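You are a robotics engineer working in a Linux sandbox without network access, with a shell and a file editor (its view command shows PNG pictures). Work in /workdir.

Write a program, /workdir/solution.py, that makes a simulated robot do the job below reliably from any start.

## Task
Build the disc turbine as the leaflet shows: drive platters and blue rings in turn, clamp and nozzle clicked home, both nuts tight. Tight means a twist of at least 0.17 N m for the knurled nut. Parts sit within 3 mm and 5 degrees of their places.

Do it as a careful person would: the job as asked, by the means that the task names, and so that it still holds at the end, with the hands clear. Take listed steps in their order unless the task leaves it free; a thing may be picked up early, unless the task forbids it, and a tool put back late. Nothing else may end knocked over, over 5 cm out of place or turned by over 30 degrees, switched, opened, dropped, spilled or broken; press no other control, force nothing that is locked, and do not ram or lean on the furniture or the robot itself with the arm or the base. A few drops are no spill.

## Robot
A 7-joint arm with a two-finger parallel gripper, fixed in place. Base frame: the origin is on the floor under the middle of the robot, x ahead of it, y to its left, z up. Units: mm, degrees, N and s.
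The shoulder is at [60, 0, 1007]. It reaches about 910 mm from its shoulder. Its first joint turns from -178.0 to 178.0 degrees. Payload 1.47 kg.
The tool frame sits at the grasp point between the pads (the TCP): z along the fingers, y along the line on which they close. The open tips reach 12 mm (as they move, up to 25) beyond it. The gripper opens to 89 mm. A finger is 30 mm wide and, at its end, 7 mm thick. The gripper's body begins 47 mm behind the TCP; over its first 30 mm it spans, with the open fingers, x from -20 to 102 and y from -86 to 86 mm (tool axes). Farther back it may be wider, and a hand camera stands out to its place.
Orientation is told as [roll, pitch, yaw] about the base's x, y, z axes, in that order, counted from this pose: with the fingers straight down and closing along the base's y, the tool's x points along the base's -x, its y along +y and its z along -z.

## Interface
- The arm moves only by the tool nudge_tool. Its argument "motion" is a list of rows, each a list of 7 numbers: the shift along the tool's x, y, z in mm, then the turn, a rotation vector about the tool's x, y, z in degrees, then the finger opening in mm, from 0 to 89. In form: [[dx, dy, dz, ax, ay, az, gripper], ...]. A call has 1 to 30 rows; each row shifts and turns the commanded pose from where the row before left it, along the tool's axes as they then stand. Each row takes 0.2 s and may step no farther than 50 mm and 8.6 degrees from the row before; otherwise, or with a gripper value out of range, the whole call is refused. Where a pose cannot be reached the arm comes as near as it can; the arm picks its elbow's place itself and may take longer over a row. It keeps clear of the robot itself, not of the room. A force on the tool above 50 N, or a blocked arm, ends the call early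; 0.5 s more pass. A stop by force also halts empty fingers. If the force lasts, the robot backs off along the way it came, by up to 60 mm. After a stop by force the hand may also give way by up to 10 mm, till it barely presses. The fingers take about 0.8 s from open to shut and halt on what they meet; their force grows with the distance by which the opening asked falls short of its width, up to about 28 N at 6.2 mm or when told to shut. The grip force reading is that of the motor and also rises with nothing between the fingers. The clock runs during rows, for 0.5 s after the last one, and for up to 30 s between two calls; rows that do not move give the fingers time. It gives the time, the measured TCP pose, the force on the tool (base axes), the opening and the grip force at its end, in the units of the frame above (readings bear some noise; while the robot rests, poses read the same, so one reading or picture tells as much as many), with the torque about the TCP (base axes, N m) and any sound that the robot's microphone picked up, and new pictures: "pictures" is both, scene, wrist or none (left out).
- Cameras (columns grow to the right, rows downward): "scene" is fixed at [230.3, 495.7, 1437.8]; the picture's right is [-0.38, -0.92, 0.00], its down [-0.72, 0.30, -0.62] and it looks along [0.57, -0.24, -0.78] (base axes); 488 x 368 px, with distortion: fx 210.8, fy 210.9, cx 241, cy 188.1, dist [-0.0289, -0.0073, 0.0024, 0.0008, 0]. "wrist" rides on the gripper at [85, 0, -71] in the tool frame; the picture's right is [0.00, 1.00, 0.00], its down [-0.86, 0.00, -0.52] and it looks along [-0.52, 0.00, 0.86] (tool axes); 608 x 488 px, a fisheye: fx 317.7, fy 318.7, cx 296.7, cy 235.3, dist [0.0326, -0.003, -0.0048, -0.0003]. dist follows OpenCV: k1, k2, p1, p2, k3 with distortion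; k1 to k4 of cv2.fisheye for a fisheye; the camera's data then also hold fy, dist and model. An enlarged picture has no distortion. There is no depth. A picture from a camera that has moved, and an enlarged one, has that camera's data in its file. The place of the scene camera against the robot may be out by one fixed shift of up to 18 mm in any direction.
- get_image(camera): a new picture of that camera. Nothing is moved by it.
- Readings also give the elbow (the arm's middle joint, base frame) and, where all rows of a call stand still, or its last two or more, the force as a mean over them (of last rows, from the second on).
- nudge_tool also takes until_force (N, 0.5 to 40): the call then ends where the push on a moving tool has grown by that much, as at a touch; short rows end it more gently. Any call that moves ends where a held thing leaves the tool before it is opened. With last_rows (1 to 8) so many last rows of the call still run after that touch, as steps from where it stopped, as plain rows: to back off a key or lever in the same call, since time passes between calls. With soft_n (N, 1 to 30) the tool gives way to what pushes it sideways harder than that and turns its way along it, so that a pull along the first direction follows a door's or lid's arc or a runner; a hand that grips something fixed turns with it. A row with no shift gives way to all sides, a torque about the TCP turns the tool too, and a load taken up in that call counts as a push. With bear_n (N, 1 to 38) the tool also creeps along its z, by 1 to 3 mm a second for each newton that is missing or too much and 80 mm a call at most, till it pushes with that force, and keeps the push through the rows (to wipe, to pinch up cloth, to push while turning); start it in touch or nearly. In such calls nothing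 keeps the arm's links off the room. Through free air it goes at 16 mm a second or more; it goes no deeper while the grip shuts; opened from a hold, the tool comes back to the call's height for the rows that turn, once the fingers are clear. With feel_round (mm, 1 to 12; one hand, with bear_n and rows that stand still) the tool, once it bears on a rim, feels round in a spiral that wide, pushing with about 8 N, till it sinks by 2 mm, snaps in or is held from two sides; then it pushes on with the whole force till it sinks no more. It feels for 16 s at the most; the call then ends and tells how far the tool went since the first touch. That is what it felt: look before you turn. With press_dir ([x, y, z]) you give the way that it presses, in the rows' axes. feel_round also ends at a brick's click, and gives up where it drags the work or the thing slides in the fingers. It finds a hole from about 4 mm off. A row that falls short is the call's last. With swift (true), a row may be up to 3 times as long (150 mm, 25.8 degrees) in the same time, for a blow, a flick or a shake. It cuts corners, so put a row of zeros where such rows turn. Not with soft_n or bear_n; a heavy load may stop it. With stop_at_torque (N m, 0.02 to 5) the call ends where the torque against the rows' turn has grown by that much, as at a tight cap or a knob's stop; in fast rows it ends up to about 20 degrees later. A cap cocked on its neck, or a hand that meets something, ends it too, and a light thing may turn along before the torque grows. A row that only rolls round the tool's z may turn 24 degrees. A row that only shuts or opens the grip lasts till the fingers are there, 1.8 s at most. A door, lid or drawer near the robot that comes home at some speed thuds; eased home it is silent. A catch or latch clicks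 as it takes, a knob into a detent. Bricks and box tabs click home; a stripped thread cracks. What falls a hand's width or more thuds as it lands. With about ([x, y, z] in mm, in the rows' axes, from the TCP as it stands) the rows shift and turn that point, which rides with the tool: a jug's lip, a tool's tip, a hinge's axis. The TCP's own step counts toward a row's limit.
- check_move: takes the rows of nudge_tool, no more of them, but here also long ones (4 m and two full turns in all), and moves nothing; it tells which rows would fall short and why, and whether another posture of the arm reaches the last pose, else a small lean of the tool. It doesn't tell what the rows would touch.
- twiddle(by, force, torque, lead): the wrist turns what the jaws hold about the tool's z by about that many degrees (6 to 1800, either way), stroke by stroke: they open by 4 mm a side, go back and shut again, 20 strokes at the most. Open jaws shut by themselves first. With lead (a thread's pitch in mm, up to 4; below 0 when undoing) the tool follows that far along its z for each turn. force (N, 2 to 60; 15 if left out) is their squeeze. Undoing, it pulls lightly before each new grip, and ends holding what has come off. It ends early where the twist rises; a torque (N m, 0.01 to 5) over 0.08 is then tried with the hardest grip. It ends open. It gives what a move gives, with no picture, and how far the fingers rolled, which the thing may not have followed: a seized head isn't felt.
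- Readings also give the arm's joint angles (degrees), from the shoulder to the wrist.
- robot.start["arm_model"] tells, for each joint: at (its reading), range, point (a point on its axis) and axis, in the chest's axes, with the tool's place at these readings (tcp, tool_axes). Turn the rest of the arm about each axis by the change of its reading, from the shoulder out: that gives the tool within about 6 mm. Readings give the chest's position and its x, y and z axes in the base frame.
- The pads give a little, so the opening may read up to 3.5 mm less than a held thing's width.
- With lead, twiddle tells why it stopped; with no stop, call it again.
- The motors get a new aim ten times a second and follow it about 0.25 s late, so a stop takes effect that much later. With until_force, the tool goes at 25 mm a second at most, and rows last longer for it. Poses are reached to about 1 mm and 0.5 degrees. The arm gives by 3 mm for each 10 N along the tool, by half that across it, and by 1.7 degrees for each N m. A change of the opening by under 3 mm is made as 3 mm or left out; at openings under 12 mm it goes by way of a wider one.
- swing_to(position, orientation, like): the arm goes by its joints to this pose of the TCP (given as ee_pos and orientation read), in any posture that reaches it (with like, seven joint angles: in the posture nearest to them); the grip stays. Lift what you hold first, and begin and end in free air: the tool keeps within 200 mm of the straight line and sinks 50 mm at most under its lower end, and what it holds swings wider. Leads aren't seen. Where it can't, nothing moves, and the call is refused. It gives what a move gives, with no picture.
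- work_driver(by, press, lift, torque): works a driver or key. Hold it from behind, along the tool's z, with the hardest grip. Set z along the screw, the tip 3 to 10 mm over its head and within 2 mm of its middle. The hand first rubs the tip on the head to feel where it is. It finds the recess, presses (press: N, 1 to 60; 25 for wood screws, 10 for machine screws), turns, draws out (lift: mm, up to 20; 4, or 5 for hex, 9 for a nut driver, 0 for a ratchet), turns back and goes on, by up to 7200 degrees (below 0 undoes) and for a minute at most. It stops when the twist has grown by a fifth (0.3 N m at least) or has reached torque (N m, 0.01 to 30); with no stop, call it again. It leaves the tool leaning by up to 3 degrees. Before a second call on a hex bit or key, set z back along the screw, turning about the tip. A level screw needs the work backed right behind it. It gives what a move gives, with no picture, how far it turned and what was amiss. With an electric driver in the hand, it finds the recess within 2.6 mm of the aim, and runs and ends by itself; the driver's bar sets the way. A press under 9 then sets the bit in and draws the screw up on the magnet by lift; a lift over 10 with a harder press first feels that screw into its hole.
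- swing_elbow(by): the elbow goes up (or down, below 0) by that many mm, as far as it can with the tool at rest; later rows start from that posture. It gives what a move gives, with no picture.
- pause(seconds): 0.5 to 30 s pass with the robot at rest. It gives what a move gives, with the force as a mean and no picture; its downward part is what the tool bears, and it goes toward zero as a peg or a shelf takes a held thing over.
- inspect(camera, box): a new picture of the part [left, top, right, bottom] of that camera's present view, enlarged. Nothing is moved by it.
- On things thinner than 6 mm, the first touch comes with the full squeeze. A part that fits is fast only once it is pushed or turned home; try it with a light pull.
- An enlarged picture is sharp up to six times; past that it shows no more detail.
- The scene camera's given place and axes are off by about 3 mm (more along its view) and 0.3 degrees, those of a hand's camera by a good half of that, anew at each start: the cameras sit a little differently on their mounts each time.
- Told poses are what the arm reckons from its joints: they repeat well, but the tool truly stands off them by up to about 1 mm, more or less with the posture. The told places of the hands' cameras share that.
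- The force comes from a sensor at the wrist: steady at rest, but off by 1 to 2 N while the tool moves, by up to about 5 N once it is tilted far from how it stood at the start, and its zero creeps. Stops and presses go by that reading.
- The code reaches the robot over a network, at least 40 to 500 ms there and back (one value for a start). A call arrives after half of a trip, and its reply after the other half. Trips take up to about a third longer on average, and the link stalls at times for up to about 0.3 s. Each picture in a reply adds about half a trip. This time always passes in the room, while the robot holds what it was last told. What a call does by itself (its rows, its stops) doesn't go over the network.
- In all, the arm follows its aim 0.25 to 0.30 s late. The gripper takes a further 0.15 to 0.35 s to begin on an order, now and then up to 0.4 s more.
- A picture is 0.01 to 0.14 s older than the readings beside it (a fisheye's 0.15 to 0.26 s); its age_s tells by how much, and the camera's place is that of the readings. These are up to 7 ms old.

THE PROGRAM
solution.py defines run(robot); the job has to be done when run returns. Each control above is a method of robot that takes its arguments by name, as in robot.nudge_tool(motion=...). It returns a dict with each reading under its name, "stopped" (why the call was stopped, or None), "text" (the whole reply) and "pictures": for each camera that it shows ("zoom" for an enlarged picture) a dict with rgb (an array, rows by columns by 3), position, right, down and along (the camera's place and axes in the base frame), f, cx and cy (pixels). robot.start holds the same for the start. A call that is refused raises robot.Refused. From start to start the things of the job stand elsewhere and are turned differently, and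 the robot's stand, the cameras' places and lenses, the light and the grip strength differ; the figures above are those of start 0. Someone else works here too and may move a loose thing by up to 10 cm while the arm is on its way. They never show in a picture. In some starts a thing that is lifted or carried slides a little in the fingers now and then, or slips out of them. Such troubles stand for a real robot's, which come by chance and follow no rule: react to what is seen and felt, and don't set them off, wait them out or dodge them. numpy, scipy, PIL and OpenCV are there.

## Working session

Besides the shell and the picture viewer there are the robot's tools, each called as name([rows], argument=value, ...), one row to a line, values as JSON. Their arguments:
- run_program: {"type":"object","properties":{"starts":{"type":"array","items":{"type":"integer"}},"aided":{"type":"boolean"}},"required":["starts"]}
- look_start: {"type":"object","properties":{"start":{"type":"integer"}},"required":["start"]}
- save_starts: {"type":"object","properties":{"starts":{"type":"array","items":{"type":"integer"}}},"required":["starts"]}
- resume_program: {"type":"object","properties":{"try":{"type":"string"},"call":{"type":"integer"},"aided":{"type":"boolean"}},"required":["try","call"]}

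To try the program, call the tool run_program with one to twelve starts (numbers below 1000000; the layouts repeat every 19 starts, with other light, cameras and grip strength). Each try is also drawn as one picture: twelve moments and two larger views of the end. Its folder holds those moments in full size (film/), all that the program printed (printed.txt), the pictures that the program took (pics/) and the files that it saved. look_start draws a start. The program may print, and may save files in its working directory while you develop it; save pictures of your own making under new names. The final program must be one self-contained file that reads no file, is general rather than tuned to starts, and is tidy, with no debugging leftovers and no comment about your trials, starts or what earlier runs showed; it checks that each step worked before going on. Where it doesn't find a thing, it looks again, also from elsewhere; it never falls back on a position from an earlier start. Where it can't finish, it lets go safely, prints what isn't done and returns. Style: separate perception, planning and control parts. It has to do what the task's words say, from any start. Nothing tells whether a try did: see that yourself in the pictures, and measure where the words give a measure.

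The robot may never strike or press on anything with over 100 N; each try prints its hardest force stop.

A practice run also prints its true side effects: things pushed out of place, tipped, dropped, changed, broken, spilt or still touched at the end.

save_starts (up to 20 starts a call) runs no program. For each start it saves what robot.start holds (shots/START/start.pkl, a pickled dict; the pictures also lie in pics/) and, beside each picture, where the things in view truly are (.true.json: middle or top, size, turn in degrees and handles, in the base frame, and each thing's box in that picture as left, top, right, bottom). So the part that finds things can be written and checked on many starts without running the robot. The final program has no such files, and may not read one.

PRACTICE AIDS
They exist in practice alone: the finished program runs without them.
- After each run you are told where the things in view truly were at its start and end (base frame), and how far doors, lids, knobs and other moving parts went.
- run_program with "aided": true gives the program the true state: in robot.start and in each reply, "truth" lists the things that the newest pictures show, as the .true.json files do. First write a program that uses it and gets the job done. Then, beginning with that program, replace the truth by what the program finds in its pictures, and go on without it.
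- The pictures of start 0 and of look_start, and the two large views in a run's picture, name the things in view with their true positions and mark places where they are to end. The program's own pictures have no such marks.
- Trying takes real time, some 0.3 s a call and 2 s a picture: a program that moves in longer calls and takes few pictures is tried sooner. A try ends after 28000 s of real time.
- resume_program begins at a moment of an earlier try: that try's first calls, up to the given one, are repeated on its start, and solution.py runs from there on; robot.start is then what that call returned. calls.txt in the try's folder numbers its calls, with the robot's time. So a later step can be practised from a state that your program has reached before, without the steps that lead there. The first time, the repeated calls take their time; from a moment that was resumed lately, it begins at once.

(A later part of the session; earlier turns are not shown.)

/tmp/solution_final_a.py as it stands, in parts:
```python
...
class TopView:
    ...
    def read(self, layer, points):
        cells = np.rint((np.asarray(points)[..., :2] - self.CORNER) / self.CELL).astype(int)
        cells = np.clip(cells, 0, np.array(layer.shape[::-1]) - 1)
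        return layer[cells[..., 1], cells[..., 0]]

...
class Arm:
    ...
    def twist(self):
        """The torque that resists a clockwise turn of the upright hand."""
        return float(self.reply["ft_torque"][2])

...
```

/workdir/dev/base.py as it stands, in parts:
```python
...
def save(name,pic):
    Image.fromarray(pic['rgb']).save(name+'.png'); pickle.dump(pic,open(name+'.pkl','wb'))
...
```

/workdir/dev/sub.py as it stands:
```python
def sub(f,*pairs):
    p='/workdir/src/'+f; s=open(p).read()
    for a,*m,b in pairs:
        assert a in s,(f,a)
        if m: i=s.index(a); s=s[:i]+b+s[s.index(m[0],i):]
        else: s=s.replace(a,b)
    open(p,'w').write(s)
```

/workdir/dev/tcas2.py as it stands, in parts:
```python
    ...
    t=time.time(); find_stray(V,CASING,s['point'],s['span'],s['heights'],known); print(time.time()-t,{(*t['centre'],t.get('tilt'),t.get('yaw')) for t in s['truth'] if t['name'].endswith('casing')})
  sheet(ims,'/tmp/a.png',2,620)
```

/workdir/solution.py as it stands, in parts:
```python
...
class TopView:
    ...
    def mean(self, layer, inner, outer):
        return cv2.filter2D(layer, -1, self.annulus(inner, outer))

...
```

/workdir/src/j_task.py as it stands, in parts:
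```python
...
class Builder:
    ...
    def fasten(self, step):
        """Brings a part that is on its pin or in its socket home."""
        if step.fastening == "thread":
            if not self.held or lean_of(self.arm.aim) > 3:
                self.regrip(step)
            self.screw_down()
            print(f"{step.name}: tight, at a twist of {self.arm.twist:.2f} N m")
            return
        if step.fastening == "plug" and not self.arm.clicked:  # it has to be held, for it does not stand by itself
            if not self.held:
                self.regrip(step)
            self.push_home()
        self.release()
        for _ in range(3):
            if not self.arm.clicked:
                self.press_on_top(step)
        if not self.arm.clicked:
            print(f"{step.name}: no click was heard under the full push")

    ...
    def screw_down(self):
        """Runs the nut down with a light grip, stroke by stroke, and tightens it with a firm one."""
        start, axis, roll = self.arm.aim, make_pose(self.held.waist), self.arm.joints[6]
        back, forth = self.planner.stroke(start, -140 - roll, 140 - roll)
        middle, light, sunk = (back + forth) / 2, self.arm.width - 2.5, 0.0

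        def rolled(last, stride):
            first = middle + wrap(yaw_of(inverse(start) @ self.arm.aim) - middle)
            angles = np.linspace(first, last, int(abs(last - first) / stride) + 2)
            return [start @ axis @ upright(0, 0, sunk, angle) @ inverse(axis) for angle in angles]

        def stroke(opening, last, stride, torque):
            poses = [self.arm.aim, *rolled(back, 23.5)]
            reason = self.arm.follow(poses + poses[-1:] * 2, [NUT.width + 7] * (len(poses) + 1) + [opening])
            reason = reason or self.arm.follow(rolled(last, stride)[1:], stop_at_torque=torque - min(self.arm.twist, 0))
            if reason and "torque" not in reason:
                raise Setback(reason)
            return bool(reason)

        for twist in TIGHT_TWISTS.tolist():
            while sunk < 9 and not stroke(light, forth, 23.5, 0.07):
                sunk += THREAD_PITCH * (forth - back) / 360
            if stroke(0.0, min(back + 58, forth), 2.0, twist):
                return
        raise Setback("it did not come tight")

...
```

View /workdir/runs/031_start328/film.png

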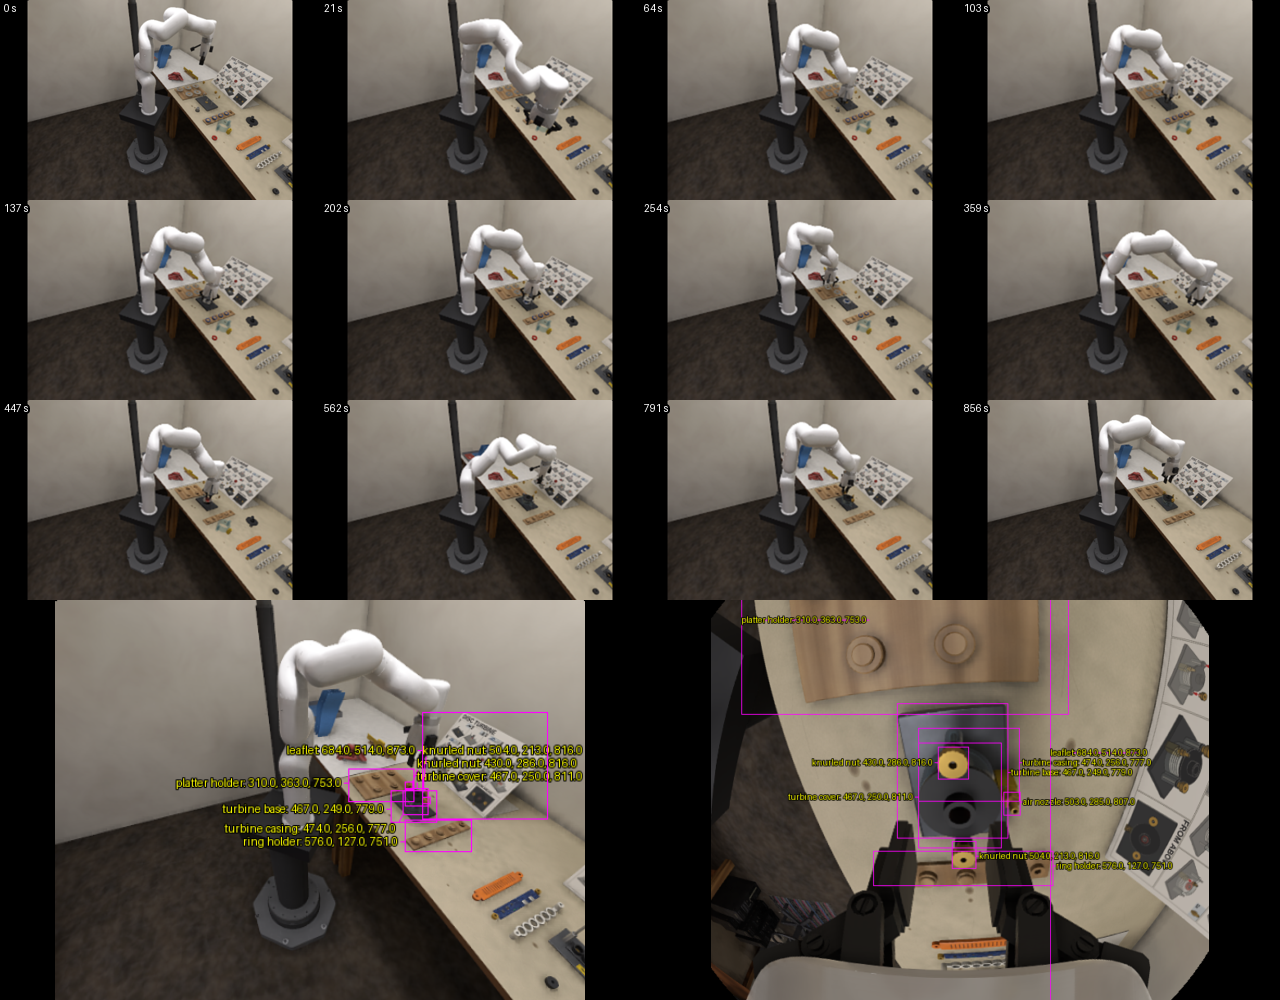

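```bash
cd /workdir && python3 - <<'EOF'
exec(open('dev/sub.py').read())
sub('j_task.py',
('''            self.screw_down()
            print(f"{step.name}: tight, at a twist of {self.arm.twist:.2f} N m")
''','''            twist = self.screw_down()
            print(f"{step.name}: tight, the torque stop fired at {twist:.2f} N m")
'''),
('''        """Runs the nut down with a light grip, stroke by stroke, and tightens it with a firm one."""
''','''        """Runs the nut down with a light grip, stroke by stroke, and tightens it with a firm one; gives the twist."""
'''),
('''2.0, twist):
                return
''','''2.0, twist):
                return twist
'''))
from PIL import Image, ImageDraw
import glob
fs=sorted(glob.glob('runs/031_start328/pics/*_zoom.png'))
fs=[f for f in fs if 235<=int(f.split('/')[-1][:3])<=300]
W=Image.new('RGB',(6*240,240*((len(fs)+5)//6)))
for i,f in enumerate(fs):
    im=Image.open(f).convert('RGB').resize((240,240)); ImageDraw.Draw(im).text((3,3),f.split('/')[-1][:3],fill=(255,255,0)); W.paste(im,(i%6*240,i//6*240))
W.save('/tmp/a.png')
EOF
dev/mk.sh final && python3 dev/smoke.py 016_start47 1 | tail -3; awk 'length>120' solution.py; diff /tmp/solution_final_a.py solution.py; cp solution.py /tmp/solution_final_b.py
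```

```text
2076 solution.py
nut 1: tight, the torque stop fired at 0.28 N m
nut 2: tight, the torque stop fired at 0.28 N m
The turbine is built.
1969,1970c1969,1970
<             self.screw_down()
<             print(f"{step.name}: tight, at a twist of {self.arm.twist:.2f} N m")
---
>             twist = self.screw_down()
>             print(f"{step.name}: tight, the torque stop fired at {twist:.2f} N m")
2031c2031
<         """Runs the nut down with a light grip, stroke by stroke, and tightens it with a firm one."""
---
>         """Runs the nut down with a light grip, stroke by stroke, and tightens it with a firm one; gives the twist."""
2053c2053
<                 return
---
>                 return twist
```

View /tmp/a.png

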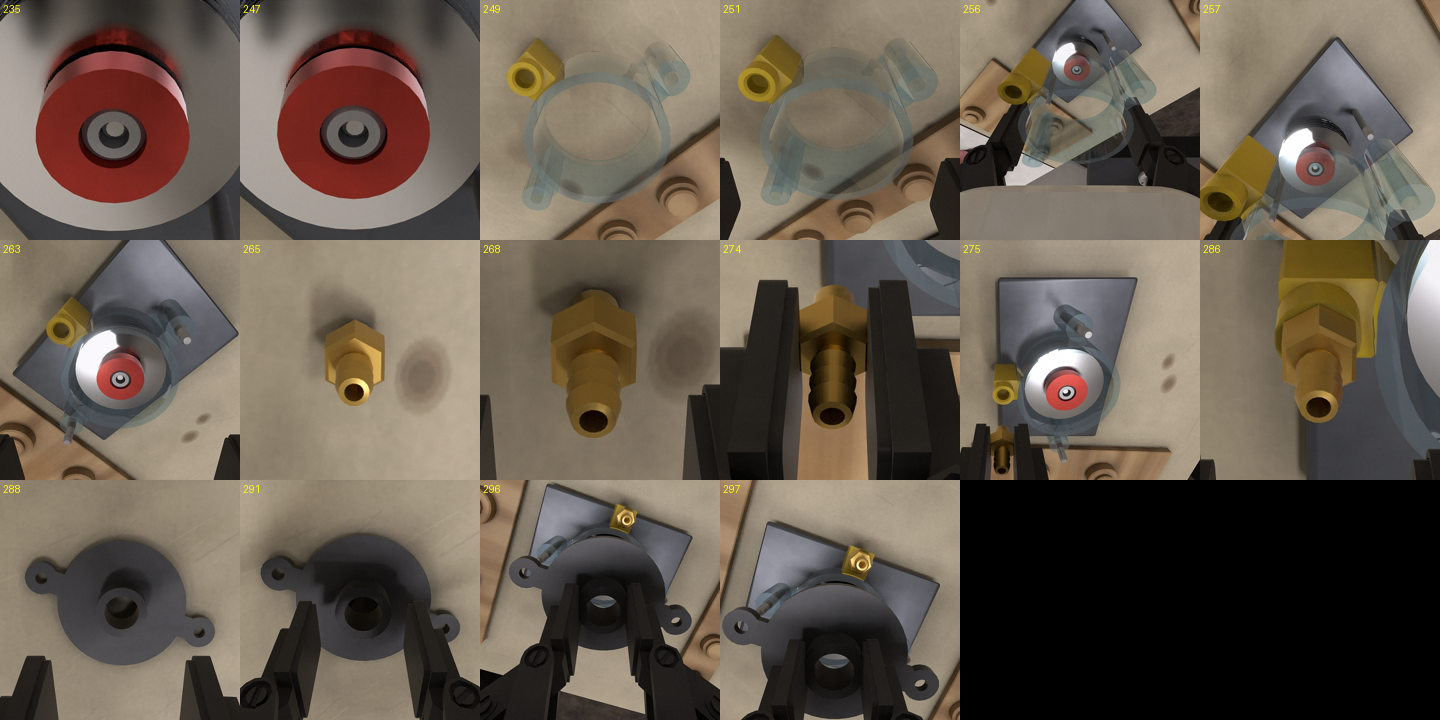

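run_program(starts=[331,332,333,334,335,336,337,338,339,340])

```text
start 331: the program ran to its end; ended at 928 s after 345 calls; force stops 0; side effects: none; picture: runs/032_start331/film.png
truly, at the start (base frame, mm): turbine base middle [531.0, -138.0, 779.0], turned -83.0 degrees; rotor hub middle [276.0, -117.0, 759.0], turned -56.0 degrees; drive platter middle [366.0, 110.0, 762.0], turned -85.0 degrees; spacer ring middle [360.0, -272.0, 760.0], turned -90.0 degrees; drive platter middle [417.0, 22.0, 762.0], turned -85.0 degrees; spacer ring middle [418.0, -272.0, 760.0], turned -90.0 degrees; drive platter middle [451.0, 118.0, 762.0], turned -85.0 degrees; spacer ring middle [476.0, -273.0, 760.0], turned -90.0 degrees; drive platter middle [502.0, 30.0, 762.0], turned -85.0 degrees; spacer ring middle [534.0, -273.0, 760.0], turned -90.0 degrees; drive platter middle [537.0, 126.0, 762.0], turned -85.0 degrees; turbine casing middle [425.0, -379.0, 762.0], turned 172.0 degrees; turbine cover middle [589.0, -405.0, 751.0], turned -31.0 degrees; platter clamp middle [323.0, -209.0, 745.0], turned 71.0 degrees; air nozzle middle [385.0, -76.0, 756.0], turned 38.0 degrees; knurled nut middle [341.0, -110.0, 750.0], turned -133.0 degrees
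truly, at the end (base frame, mm): turbine base middle [529.0, -139.0, 779.0], turned -84.0 degrees; drive platter middle [529.0, -139.0, 764.0], turned 171.0 degrees; drive platter middle [530.0, -139.0, 769.0], turned -79.0 degrees; drive platter middle [530.0, -140.0, 775.0], turned -79.0 degrees; drive platter middle [530.0, -139.0, 780.0], turned -71.0 degrees; drive platter middle [529.0, -139.0, 786.0], turned -119.0 degrees; turbine casing middle [520.0, -139.0, 777.0], turned -85.0 degrees; turbine cover middle [529.0, -139.0, 811.0], turned -85.0 degrees; air nozzle middle [478.0, -143.0, 808.0], turned 36.0 degrees; knurled nut middle [534.0, -191.0, 816.0], turned -144.0 degrees; knurled nut middle [524.0, -88.0, 816.0], turned -1.0 degrees; platter holder middle [455.0, 72.0, 753.0], turned -85.0 degrees; ring holder middle [470.0, -273.0, 751.0], turned -90.0 degrees; leaflet middle [786.0, -200.0, 873.0], turned -89.0 degrees
nut 1: tight, the torque stop fired at 0.27 N m
nut 2: tight, the torque stop fired at 0.28 N m
The turbine is built.

start 332: the program ran to its end; ended at 1031 s after 422 calls; force stops 0; side effects: none; picture: runs/032_start332/film.png
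truly, at the start (base frame, mm): turbine base middle [346.0, 337.0, 779.0], turned 148.0 degrees; rotor hub middle [406.0, 522.0, 759.0], turned 43.0 degrees; drive platter middle [105.0, 445.0, 762.0], turned -47.0 degrees; spacer ring middle [392.0, 153.0, 760.0], turned -45.0 degrees; drive platter middle [199.0, 407.0, 762.0], turned -47.0 degrees; spacer ring middle [433.0, 194.0, 760.0], turned -45.0 degrees; drive platter middle [168.0, 504.0, 762.0], turned -47.0 degrees; spacer ring middle [474.0, 234.0, 760.0], turned -45.0 degrees; drive platter middle [262.0, 466.0, 762.0], turned -47.0 degrees; spacer ring middle [515.0, 275.0, 760.0], turned -45.0 degrees; drive platter middle [231.0, 562.0, 762.0], turned -47.0 degrees; turbine casing middle [509.0, 81.0, 762.0], turned 77.0 degrees; turbine cover middle [703.0, 286.0, 751.0], turned 111.0 degrees; platter clamp middle [316.0, 178.0, 745.0], turned 117.0 degrees; air nozzle middle [437.0, 443.0, 756.0], turned 44.0 degrees; knurled nut middle [513.0, 375.0, 750.0], turned 65.0 degrees
truly, at the end (base frame, mm): turbine base middle [346.0, 336.0, 779.0], turned 148.0 degrees; drive platter middle [346.0, 336.0, 769.0], turned -140.0 degrees; drive platter middle [346.0, 337.0, 764.0], turned -135.0 degrees; drive platter middle [346.0, 337.0, 780.0], turned -72.0 degrees; drive platter middle [346.0, 337.0, 775.0], turned -69.0 degrees; drive platter middle [346.0, 336.0, 786.0], turned -69.0 degrees; turbine casing middle [351.0, 344.0, 777.0], turned 148.0 degrees; turbine cover middle [347.0, 336.0, 811.0], turned 148.0 degrees; air nozzle middle [373.0, 378.0, 807.0], turned 27.0 degrees; knurled nut middle [302.0, 364.0, 816.0], turned 61.0 degrees; knurled nut middle [390.0, 309.0, 816.0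], turned 98.0 degrees; platter holder middle [199.0, 470.0, 753.0], turned -47.0 degrees; ring holder middle [470.0, 230.0, 751.0], turned -45.0 degrees; leaflet middle [592.0, 623.0, 873.0], turned -40.0 degrees
platter 4: stopped in row 8: the held thing left the tool; the commanded pose is now the measured one
casing: stopped in row 10: the held thing left the tool; the commanded pose is now the measured one
casing: stopped in row 8: the held thing left the tool; the commanded pose is now the measured one
nut 1: tight, the torque stop fired at 0.27 N m
nut 2: tight, the torque stop fired at 0.28 N m
The turbine is built.

start 333: the program ran to its end; ended at 869 s after 356 calls; force stops 0; side effects: none; picture: runs/032_start333/film.png
truly, at the start (base frame, mm): turbine base middle [429.0, 245.0, 779.0], turned -53.0 degrees; rotor hub middle [621.0, 330.0, 759.0], turned 143.0 degrees; drive platter middle [167.0, 347.0, 762.0], turned -41.0 degrees; spacer ring middle [463.0, 84.0, 760.0], turned -45.0 degrees; drive platter middle [264.0, 320.0, 762.0], turned -41.0 degrees; spacer ring middle [504.0, 125.0, 760.0], turned -45.0 degrees; drive platter middle [223.0, 412.0, 762.0], turned -41.0 degrees; drive platter middle [321.0, 385.0, 762.0], turned -41.0 degrees; spacer ring middle [586.0, 207.0, 760.0], turned -45.0 degrees; drive platter middle [279.0, 477.0, 762.0], turned -41.0 degrees; turbine casing middle [574.0, -5.0, 762.0], turned -142.0 degrees; turbine cover middle [684.0, 144.0, 751.0], turned 25.0 degrees; platter clamp middle [289.0, 209.0, 745.0], turned 27.0 degrees; air nozzle middle [399.0, 114.0, 756.0], turned -90.0 degrees; knurled nut middle [384.0, 588.0, 750.0], turned -36.0 degrees; knurled nut middle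 [489.0, 411.0, 750.0], turned 65.0 degrees
truly, at the end (base frame, mm): turbine base middle [429.0, 244.0, 779.0], turned -53.0 degrees; drive platter middle [429.0, 245.0, 764.0], turned -153.0 degrees; drive platter middle [430.0, 245.0, 769.0], turned -44.0 degrees; drive platter middle [430.0, 244.0, 775.0], turned -54.0 degrees; drive platter middle [429.0, 245.0, 780.0], turned -53.0 degrees; drive platter middle [429.0, 244.0, 786.0], turned -73.0 degrees; turbine casing middle [422.0, 238.0, 777.0], turned -53.0 degrees; turbine cover middle [430.0, 245.0, 811.0], turned 127.0 degrees; air nozzle middle [389.0, 213.0, 807.0], turned -112.0 degrees; knurled nut middle [398.0, 286.0, 816.0], turned -101.0 degrees; knurled nut middle [461.0, 203.0, 816.0], turned 20.0 degrees; platter holder middle [258.0, 382.0, 753.0], turned -41.0 degrees; ring holder middle [541.0, 162.0, 751.0], turned -45.0 degrees; leaflet middle [701.0, 507.0, 873.0], turned -44.0 degrees
nut 1: it is no longer where it was seen
nut 1: tight, the torque stop fired at 0.28 N m
nut 2: tight, the torque stop fired at 0.28 N m
The turbine is built.

start 334: the program ran to its end; ended at 759 s after 328 calls; force stops 0; side effects: none; picture: runs/032_start334/film.png
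truly, at the start (base frame, mm): turbine base middle [506.0, 239.0, 779.0], turned -50.0 degrees; rotor hub middle [190.0, 287.0, 759.0], turned -56.0 degrees; drive platter middle [237.0, 364.0, 762.0], turned -49.0 degrees; spacer ring middle [499.0, 49.0, 760.0], turned -45.0 degrees; drive platter middle [330.0, 324.0, 762.0], turned -49.0 degrees; spacer ring middle [540.0, 90.0, 760.0], turned -45.0 degrees; drive platter middle [302.0, 421.0, 762.0], turned -49.0 degrees; spacer ring middle [581.0, 131.0, 760.0], turned -45.0 degrees; drive platter middle [395.0, 381.0, 762.0], turned -49.0 degrees; spacer ring middle [622.0, 172.0, 760.0], turned -45.0 degrees; drive platter middle [366.0, 478.0, 762.0], turned -49.0 degrees; turbine casing middle [558.0, -67.0, 762.0], turned 100.0 degrees; turbine cover middle [747.0, 136.0, 751.0], turned 161.0 degrees; platter clamp middle [641.0, 6.0, 745.0], turned 49.0 degrees; air nozzle middle [391.0, 211.0, 756.0], turned 93.0 degrees; knurled nut middle [657.0, 296.0, 750.0], turned 113.0 degrees
truly, at the end (base frame, mm): turbine base middle [506.0, 238.0, 779.0], turned -51.0 degrees; drive platter middle [507.0, 238.0, 764.0], turned -79.0 degrees; drive platter middle [506.0, 238.0, 769.0], turned -69.0 degrees; drive platter middle [506.0, 238.0, 775.0], turned -89.0 degrees; drive platter middle [506.0, 238.0, 780.0], turned -70.0 degrees; drive platter middle [506.0, 239.0, 786.0], turned -81.0 degrees; turbine casing middle [513.0, 245.0, 777.0], turned 129.0 degrees; turbine cover middle [506.0, 238.0, 811.0], turned 129.0 degrees; air nozzle middle [545.0, 271.0, 807.0], turned 129.0 degrees; knurled nut middle [473.0, 278.0, 816.0], turned 88.0 degrees; knurled nut middle [539.0, 197.0, 816.0],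 turned -107.0 degrees; platter holder middle [332.0, 387.0, 753.0], turned -49.0 degrees; ring holder middle [576.0, 127.0, 751.0], turned -45.0 degrees; leaflet middle [672.0, 489.0, 873.0], turned -44.0 degrees
nut 1: tight, the torque stop fired at 0.28 N m
nut 2: tight, the torque stop fired at 0.28 N m
The turbine is built.

start 335: the program ran to its end; ended at 923 s after 343 calls; force stops 0; side effects: none; picture: runs/032_start335/film.png
truly, at the start (base frame, mm): turbine base middle [460.0, 361.0, 779.0], turned -45.0 degrees; rotor hub middle [506.0, 521.0, 759.0], turned -131.0 degrees; drive platter middle [202.0, 437.0, 762.0], turned -38.0 degrees; spacer ring middle [461.0, 152.0, 760.0], turned -47.0 degrees; drive platter middle [301.0, 415.0, 762.0], turned -38.0 degrees; spacer ring middle [504.0, 191.0, 760.0], turned -47.0 degrees; drive platter middle [254.0, 505.0, 762.0], turned -38.0 degrees; spacer ring middle [546.0, 231.0, 760.0], turned -47.0 degrees; drive platter middle [353.0, 484.0, 762.0], turned -38.0 degrees; spacer ring middle [589.0, 270.0, 760.0], turned -47.0 degrees; drive platter middle [306.0, 574.0, 762.0], turned -38.0 degrees; turbine casing middle [600.0, 118.0, 762.0], turned -122.0 degrees; turbine cover middle [712.0, 224.0, 751.0], turned -79.0 degrees; platter clamp middle [162.0, 367.0, 745.0], turned -54.0 degrees; air nozzle middle [426.0, 243.0, 756.0], turned -167.0 degrees; knurled nut middle [373.0, 633.0, 750.0], turned 32.0 degrees
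truly, at the end (base frame, mm): turbine base middle [460.0, 360.0, 779.0], turned -45.0 degrees; drive platter middle [460.0, 361.0, 764.0], turned -58.0 degrees; drive platter middle [461.0, 360.0, 769.0], turned -43.0 degrees; drive platter middle [461.0, 360.0, 775.0], turned -43.0 degrees; drive platter middle [461.0, 360.0, 780.0], turned -31.0 degrees; drive platter middle [461.0, 360.0, 786.0], turned -64.0 degrees; turbine casing middle [453.0, 353.0, 777.0], turned -45.0 degrees; turbine cover middle [461.0, 360.0, 811.0], turned -45.0 degrees; platter clamp middle [460.0, 360.0, 793.0], turned -139.0 degrees; air nozzle middle [424.0, 323.0, 808.0], turned -165.0 degrees; knurled nut middle [423.0, 397.0, 816.0], turned -23.0 degrees; knurled nut middle [497.0, 323.0, 816.0], turned 118.0 degrees; platter holder middle [290.0, 477.0, 753.0], turned -38.0 degrees; ring holder middle [542.0, 227.0, 751.0], turned -47.0 degrees; leaflet middle [650.0, 629.0, 873.0], turned -40.0 degrees
nut 1: tight, the torque stop fired at 0.27 N m
nut 2: tight, the torque stop fired at 0.28 N m
The turbine is built.

start 336: the program ran to its end; ended at 818 s after 350 calls; force stops 0; side effects: none; picture: runs/032_start336/film.png
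truly, at the start (base frame, mm): turbine base middle [529.0, 261.0, 779.0], turned 145.0 degrees; rotor hub middle [264.0, 235.0, 759.0], turned -85.0 degrees; drive platter middle [296.0, 379.0, 762.0], turned -41.0 degrees; spacer ring middle [524.0, 70.0, 760.0], turned -47.0 degrees; drive platter middle [394.0, 351.0, 762.0], turned -41.0 degrees; spacer ring middle [566.0, 109.0, 760.0], turned -47.0 degrees; drive platter middle [353.0, 444.0, 762.0], turned -41.0 degrees; spacer ring middle [609.0, 149.0, 760.0], turned -47.0 degrees; drive platter middle [451.0, 416.0, 762.0], turned -41.0 degrees; spacer ring middle [651.0, 188.0, 760.0], turned -47.0 degrees; drive platter middle [410.0, 509.0, 762.0], turned -41.0 degrees; turbine casing middle [624.0, -19.0, 762.0], turned -132.0 degrees; turbine cover middle [797.0, 145.0, 751.0], turned -49.0 degrees; platter clamp middle [387.0, 200.0, 745.0], turned -162.0 degrees; air nozzle middle [747.0, 291.0, 756.0], turned -159.0 degrees; knurled nut middle [684.0, 365.0, 750.0], turned 92.0 degrees
truly, at the end (base frame, mm): turbine base middle [529.0, 261.0, 779.0], turned 145.0 degrees; drive platter middle [529.0, 261.0, 764.0], turned -36.0 degrees; drive platter middle [529.0, 261.0, 769.0], turned -21.0 degrees; drive platter middle [528.0, 261.0, 775.0], turned -66.0 degrees; drive platter middle [529.0, 261.0, 780.0], turned -55.0 degrees; drive platter middle [528.0, 261.0, 786.0], turned -76.0 degrees; turbine casing middle [533.0, 269.0, 777.0], turned 145.0 degrees; turbine cover middle [529.0, 260.0, 811.0], turned -35.0 degrees; air nozzle middle [557.0, 303.0, 807.0], turned 145.0 degrees; knurled nut middle [486.0, 290.0, 816.0], turned 65.0 degrees; knurled nut middle [571.0, 231.0,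 816.0], turned 30.0 degrees; platter holder middle [388.0, 414.0, 753.0], turned -41.0 degrees; ring holder middle [604.0, 145.0, 751.0], turned -47.0 degrees; leaflet middle [753.0, 535.0, 873.0], turned -42.0 degrees
nut 1: tight, the torque stop fired at 0.27 N m
nut 2: tight, the torque stop fired at 0.27 N m
The turbine is built.

start 337: the program ran to its end; ended at 877 s after 342 calls; force stops 0; side effects: none; picture: runs/032_start337/film.png
truly, at the start (base frame, mm): turbine base middle [472.0, 348.0, 779.0], turned -43.0 degrees; rotor hub middle [297.0, 225.0, 759.0], turned -159.0 degrees; drive platter middle [223.0, 445.0, 762.0], turned -35.0 degrees; spacer ring middle [428.0, 119.0, 760.0], turned -45.0 degrees; drive platter middle [323.0, 427.0, 762.0], turned -35.0 degrees; spacer ring middle [469.0, 161.0, 760.0], turned -45.0 degrees; drive platter middle [273.0, 515.0, 762.0], turned -35.0 degrees; spacer ring middle [510.0, 202.0, 760.0], turned -45.0 degrees; drive platter middle [373.0, 498.0, 762.0], turned -35.0 degrees; spacer ring middle [551.0, 243.0, 760.0], turned -45.0 degrees; drive platter middle [322.0, 586.0, 762.0], turned -35.0 degrees; turbine casing middle [535.0, 49.0, 762.0], turned -47.0 degrees; turbine cover middle [639.0, 151.0, 751.0], turned 110.0 degrees; platter clamp middle [344.0, 181.0, 745.0], turned 135.0 degrees; air nozzle middle [320.0, 292.0, 756.0], turned -153.0 degrees; knurled nut middle [518.0, 453.0, 750.0], turned 93.0 degrees
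truly, at the end (base frame, mm): turbine base middle [472.0, 348.0, 779.0], turned -44.0 degrees; drive platter middle [473.0, 348.0, 764.0], turned -44.0 degrees; drive platter middle [473.0, 348.0, 769.0], turned -37.0 degrees; drive platter middle [472.0, 348.0, 775.0], turned -38.0 degrees; drive platter middle [472.0, 348.0, 780.0], turned -49.0 degrees; drive platter middle [473.0, 348.0, 786.0], turned -59.0 degrees; turbine casing middle [466.0, 341.0, 777.0], turned -44.0 degrees; turbine cover middle [472.0, 348.0, 811.0], turned 137.0 degrees; platter clamp middle [472.0, 348.0, 793.0], turned 142.0 degrees; air nozzle middle [437.0, 311.0, 808.0], turned -164.0 degrees; knurled nut middle [434.0, 384.0, 816.0], turned 38.0 degrees; knurled nut middle [510.0, 312.0, 816.0], turned 64.0 degrees; platter holder middle [310.0, 489.0, 753.0], turned -35.0 degrees; leaflet middle [639.0, 534.0, 873.0], turned -43.0 degrees; ring holder middle [506.0, 197.0, 751.0], turned -45.0 degrees
nut 1: tight, the torque stop fired at 0.28 N m
nut 2: tight, the torque stop fired at 0.28 N m
The turbine is built.

start 338: the program ran to its end; ended at 842 s after 324 calls; force stops 0; side effects: none; picture: runs/032_start338/film.png
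truly, at the start (base frame, mm): turbine base middle [620.0, 188.0, 779.0], turned -74.0 degrees; rotor hub middle [508.0, 154.0, 759.0], turned 0.0 degrees; drive platter middle [498.0, 428.0, 762.0], turned -91.0 degrees; spacer ring middle [437.0, 32.0, 760.0], turned -90.0 degrees; drive platter middle [540.0, 336.0, 762.0], turned -91.0 degrees; spacer ring middle [495.0, 32.0, 760.0], turned -90.0 degrees; drive platter middle [584.0, 428.0, 762.0], turned -91.0 degrees; spacer ring middle [553.0, 32.0, 760.0], turned -90.0 degrees; drive platter middle [626.0, 335.0, 762.0], turned -91.0 degrees; spacer ring middle [611.0, 32.0, 760.0], turned -90.0 degrees; drive platter middle [670.0, 427.0, 762.0], turned -91.0 degrees; turbine casing middle [456.0, -95.0, 762.0], turned 146.0 degrees; turbine cover middle [708.0, -107.0, 751.0], turned -104.0 degrees; platter clamp middle [748.0, 18.0, 745.0], turned 169.0 degrees; air nozzle middle [498.0, 232.0, 756.0], turned 133.0 degrees; knurled nut middle [434.0, 171.0, 750.0], turned 163.0 degrees
truly, at the end (base frame, mm): turbine base middle [620.0, 188.0, 779.0], turned -74.0 degrees; drive platter middle [621.0, 188.0, 769.0], turned -164.0 degrees; drive platter middle [620.0, 188.0, 764.0], turned 165.0 degrees; drive platter middle [620.0, 188.0, 780.0], turned -115.0 degrees; drive platter middle [621.0, 188.0, 775.0], turned -104.0 degrees; drive platter middle [620.0, 189.0, 786.0], turned -96.0 degrees; turbine casing middle [611.0, 185.0, 777.0], turned -74.0 degrees; turbine cover middle [621.0, 188.0, 811.0], turned -74.0 degrees; platter clamp middle [620.0, 188.0, 793.0], turned -175.0 degrees; air nozzle middle [572.0, 172.0, 807.0], turned 106.0 degrees; knurled nut middle [606.0, 238.0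, 816.0], turned 147.0 degrees; knurled nut middle [634.0, 138.0, 816.0], turned 149.0 degrees; platter holder middle [583.0, 382.0, 753.0], turned -91.0 degrees; ring holder middle [547.0, 32.0, 751.0], turned -90.0 degrees; leaflet middle [909.0, 217.0, 873.0], turned -91.0 degrees
nut 1: tight, the torque stop fired at 0.28 N m
nut 2: tight, the torque stop fired at 0.28 N m
The turbine is built.

start 339: the program ran to its end; ended at 818 s after 334 calls; force stops 0; side effects: none; picture: runs/032_start339/film.png
truly, at the start (base frame, mm): turbine base middle [417.0, 197.0, 779.0], turned 52.0 degrees; rotor hub middle [457.0, 519.0, 759.0], turned -96.0 degrees; drive platter middle [194.0, 328.0, 762.0], turned -45.0 degrees; spacer ring middle [497.0, 119.0, 760.0], turned -50.0 degrees; drive platter middle [290.0, 293.0, 762.0], turned -45.0 degrees; spacer ring middle [542.0, 156.0, 760.0], turned -50.0 degrees; drive platter middle [255.0, 388.0, 762.0], turned -45.0 degrees; spacer ring middle [586.0, 192.0, 760.0], turned -50.0 degrees; drive platter middle [351.0, 353.0, 762.0], turned -45.0 degrees; spacer ring middle [631.0, 229.0, 760.0], turned -50.0 degrees; drive platter middle [316.0, 449.0, 762.0], turned -45.0 degrees; turbine casing middle [576.0, 9.0, 762.0], turned 37.0 degrees; turbine cover middle [718.0, 78.0, 751.0], turned -37.0 degrees; platter clamp middle [617.0, 332.0, 745.0], turned -123.0 degrees; air nozzle middle [561.0, 406.0, 756.0], turned -134.0 degrees; knurled nut middle [501.0, 398.0, 750.0], turned -62.0 degrees
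truly, at the end (base frame, mm): turbine base middle [417.0, 197.0, 779.0], turned 52.0 degrees; drive platter middle [417.0, 197.0, 764.0], turned -133.0 degrees; drive platter middle [417.0, 197.0, 769.0], turned -32.0 degrees; drive platter middle [417.0, 196.0, 775.0], turned -63.0 degrees; drive platter middle [417.0, 197.0, 780.0], turned -63.0 degrees; turbine casing middle [424.0, 191.0, 777.0], turned 52.0 degrees; turbine cover middle [418.0, 197.0, 811.0], turned 52.0 degrees; platter clamp middle [417.0, 197.0, 793.0], turned -131.0 degrees; air nozzle middle [456.0, 166.0, 808.0], turned -129.0 degrees; knurled nut middle [385.0, 156.0, 816.0], turned -134.0 degrees; knurled nut middle [449.0, 238.0, 816.0], turned 16.0 degrees; ring holder middle [582.0, 189.0, 751.0], turned -50.0 degrees; platter holder middle [288.0, 356.0, 753.0], turned -45.0 degrees; leaflet middle [698.0, 505.0, 873.0], turned -41.0 degrees
nut 1: tight, the torque stop fired at 0.27 N m
nut 2: tight, the torque stop fired at 0.28 N m
The turbine is built.

start 340: the program ran to its end; ended at 946 s after 378 calls; force stops 0; side effects: none; picture: runs/032_start340/film.png
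truly, at the start (base frame, mm): turbine base middle [527.0, 218.0, 779.0], turned -47.0 degrees; rotor hub middle [453.0, 86.0, 759.0], turned -125.0 degrees; drive platter middle [333.0, 359.0, 762.0], turned -44.0 degrees; spacer ring middle [534.0, 13.0, 760.0], turned -45.0 degrees; drive platter middle [429.0, 327.0, 762.0], turned -44.0 degrees; spacer ring middle [575.0, 54.0, 760.0], turned -45.0 degrees; drive platter middle [393.0, 422.0, 762.0], turned -44.0 degrees; spacer ring middle [616.0, 95.0, 760.0], turned -45.0 degrees; drive platter middle [489.0, 389.0, 762.0], turned -44.0 degrees; spacer ring middle [657.0, 136.0, 760.0], turned -45.0 degrees; drive platter middle [452.0, 484.0, 762.0], turned -44.0 degrees; turbine casing middle [655.0, -79.0, 762.0], turned -129.0 degrees; turbine cover middle [765.0, 83.0, 751.0], turned 142.0 degrees; platter clamp middle [712.0, 16.0, 745.0], turned 37.0 degrees; air nozzle middle [708.0, 222.0, 756.0], turned 108.0 degrees; knurled nut middle [643.0, 260.0, 750.0], turned -55.0 degrees
truly, at the end (base frame, mm): turbine base middle [526.0, 216.0, 779.0], turned -48.0 degrees; drive platter middle [527.0, 217.0, 764.0], turned -41.0 degrees; drive platter middle [527.0, 217.0, 769.0], turned -42.0 degrees; drive platter middle [527.0, 217.0, 775.0], turned -41.0 degrees; drive platter middle [527.0, 217.0, 780.0], turned -61.0 degrees; drive platter middle [527.0, 217.0, 786.0], turned -71.0 degrees; turbine casing middle [519.0, 210.0, 777.0], turned -48.0 degrees; turbine cover middle [526.0, 216.0, 811.0], turned 132.0 degrees; platter clamp middle [526.0, 217.0, 793.0], turned 58.0 degrees; air nozzle middle [488.0, 182.0, 807.0], turned 72.0 degrees; knurled nut middle [562.0, 178.0, 816.0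], turned -40.0 degrees; knurled nut middle [491.0, 255.0, 816.0], turned -54.0 degrees; platter holder middle [426.0, 390.0, 753.0], turned -44.0 degrees; ring holder middle [612.0, 91.0, 751.0], turned -45.0 degrees; leaflet middle [774.0, 410.0, 873.0], turned -42.0 degrees
nut 1: stopped in row 9: the held thing left the tool; the commanded pose is now the measured one
nut 1: tight, the torque stop fired at 0.27 N m
nut 2: tight, the torque stop fired at 0.27 N m
The turbine is built.
```

```bash
cd /workdir && cmp solution.py /tmp/solution_final_b.py && grep -l "no click" runs/03[12]_*/printed.txt; python3 - <<'EOF'
from PIL import Image, ImageDraw
import glob, numpy as np
W=Image.new('RGB',(5*260,4*260))
for i,s in enumerate(range(331,341)):
    fs=sorted(glob.glob(f'runs/032_start{s}/pics/*_zoom.png'))
    red=[]
    for f in fs:
        a=np.asarray(Image.open(f).convert('RGB').resize((96,96))).astype(int)
        red.append(((a[...,0]>1.8*a[...,1])&(a[...,0]>1.6*a[...,2])&(a[...,0]>70)&(a[...,1]<1.5*a[...,2]+10)).mean())
    red=np.array(red); k=np.where(red>0.15)[0][-1]; later=[j for j in np.where(red>0.005)[0] if j>k]
    for r,j in enumerate((k,later[-1] if later else k)):
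        im=Image.open(fs[j]).convert('RGB').resize((260,260)); ImageDraw.Draw(im).text((3,3),f"{s} {fs[j].split('/')[-1][:3]}",fill=(255,255,0)); W.paste(im,(i%5*260,(i//5*2+r)*260))
W.save('/tmp/a.png')
EOF
```

```text
(no output)
```

View /tmp/a.png

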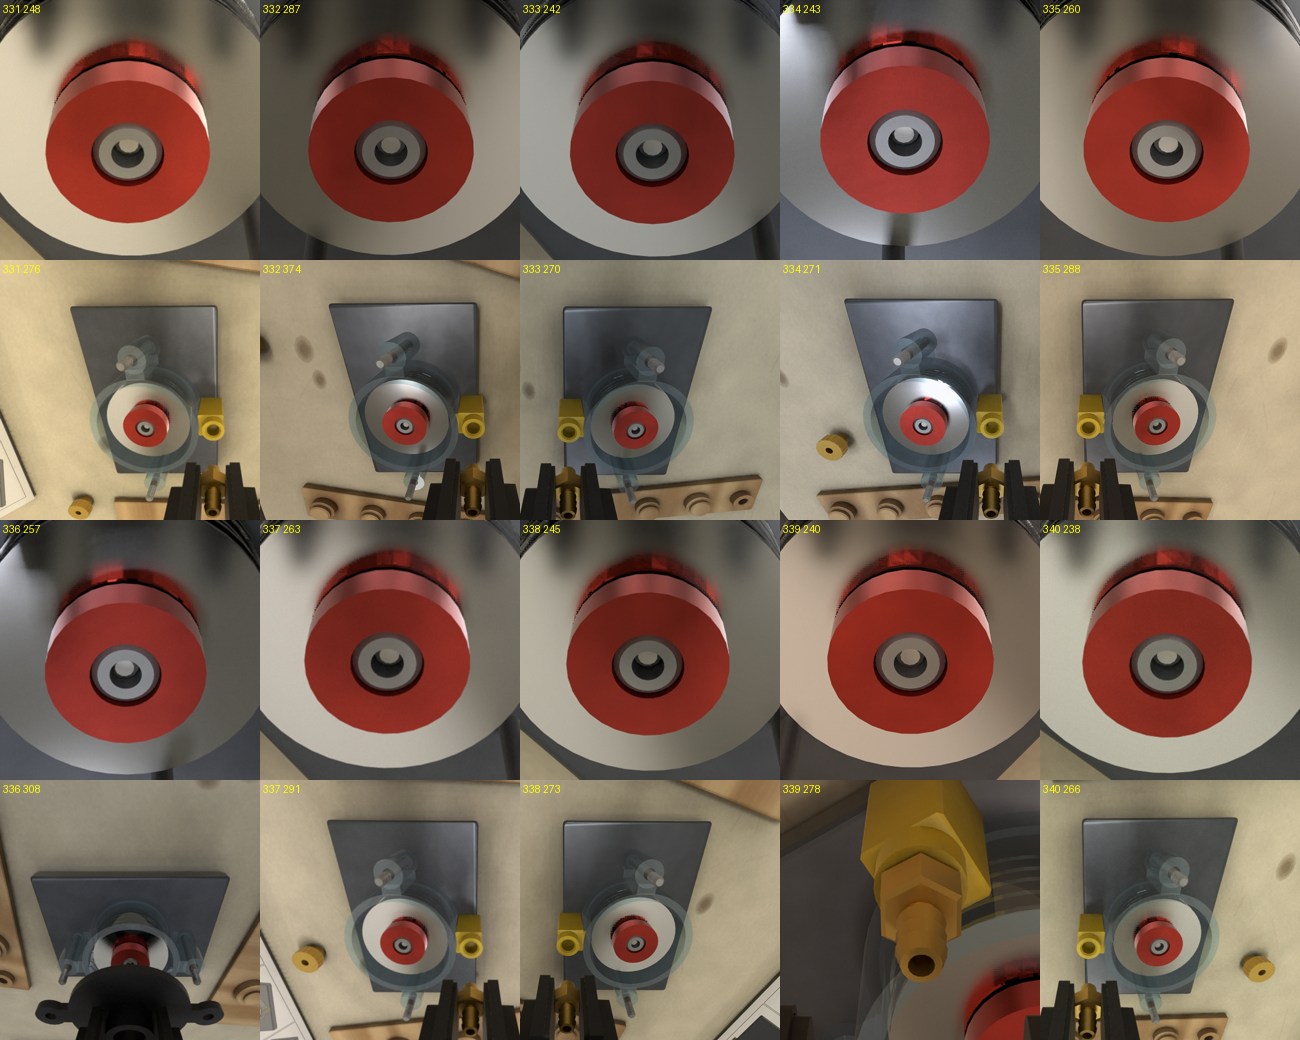

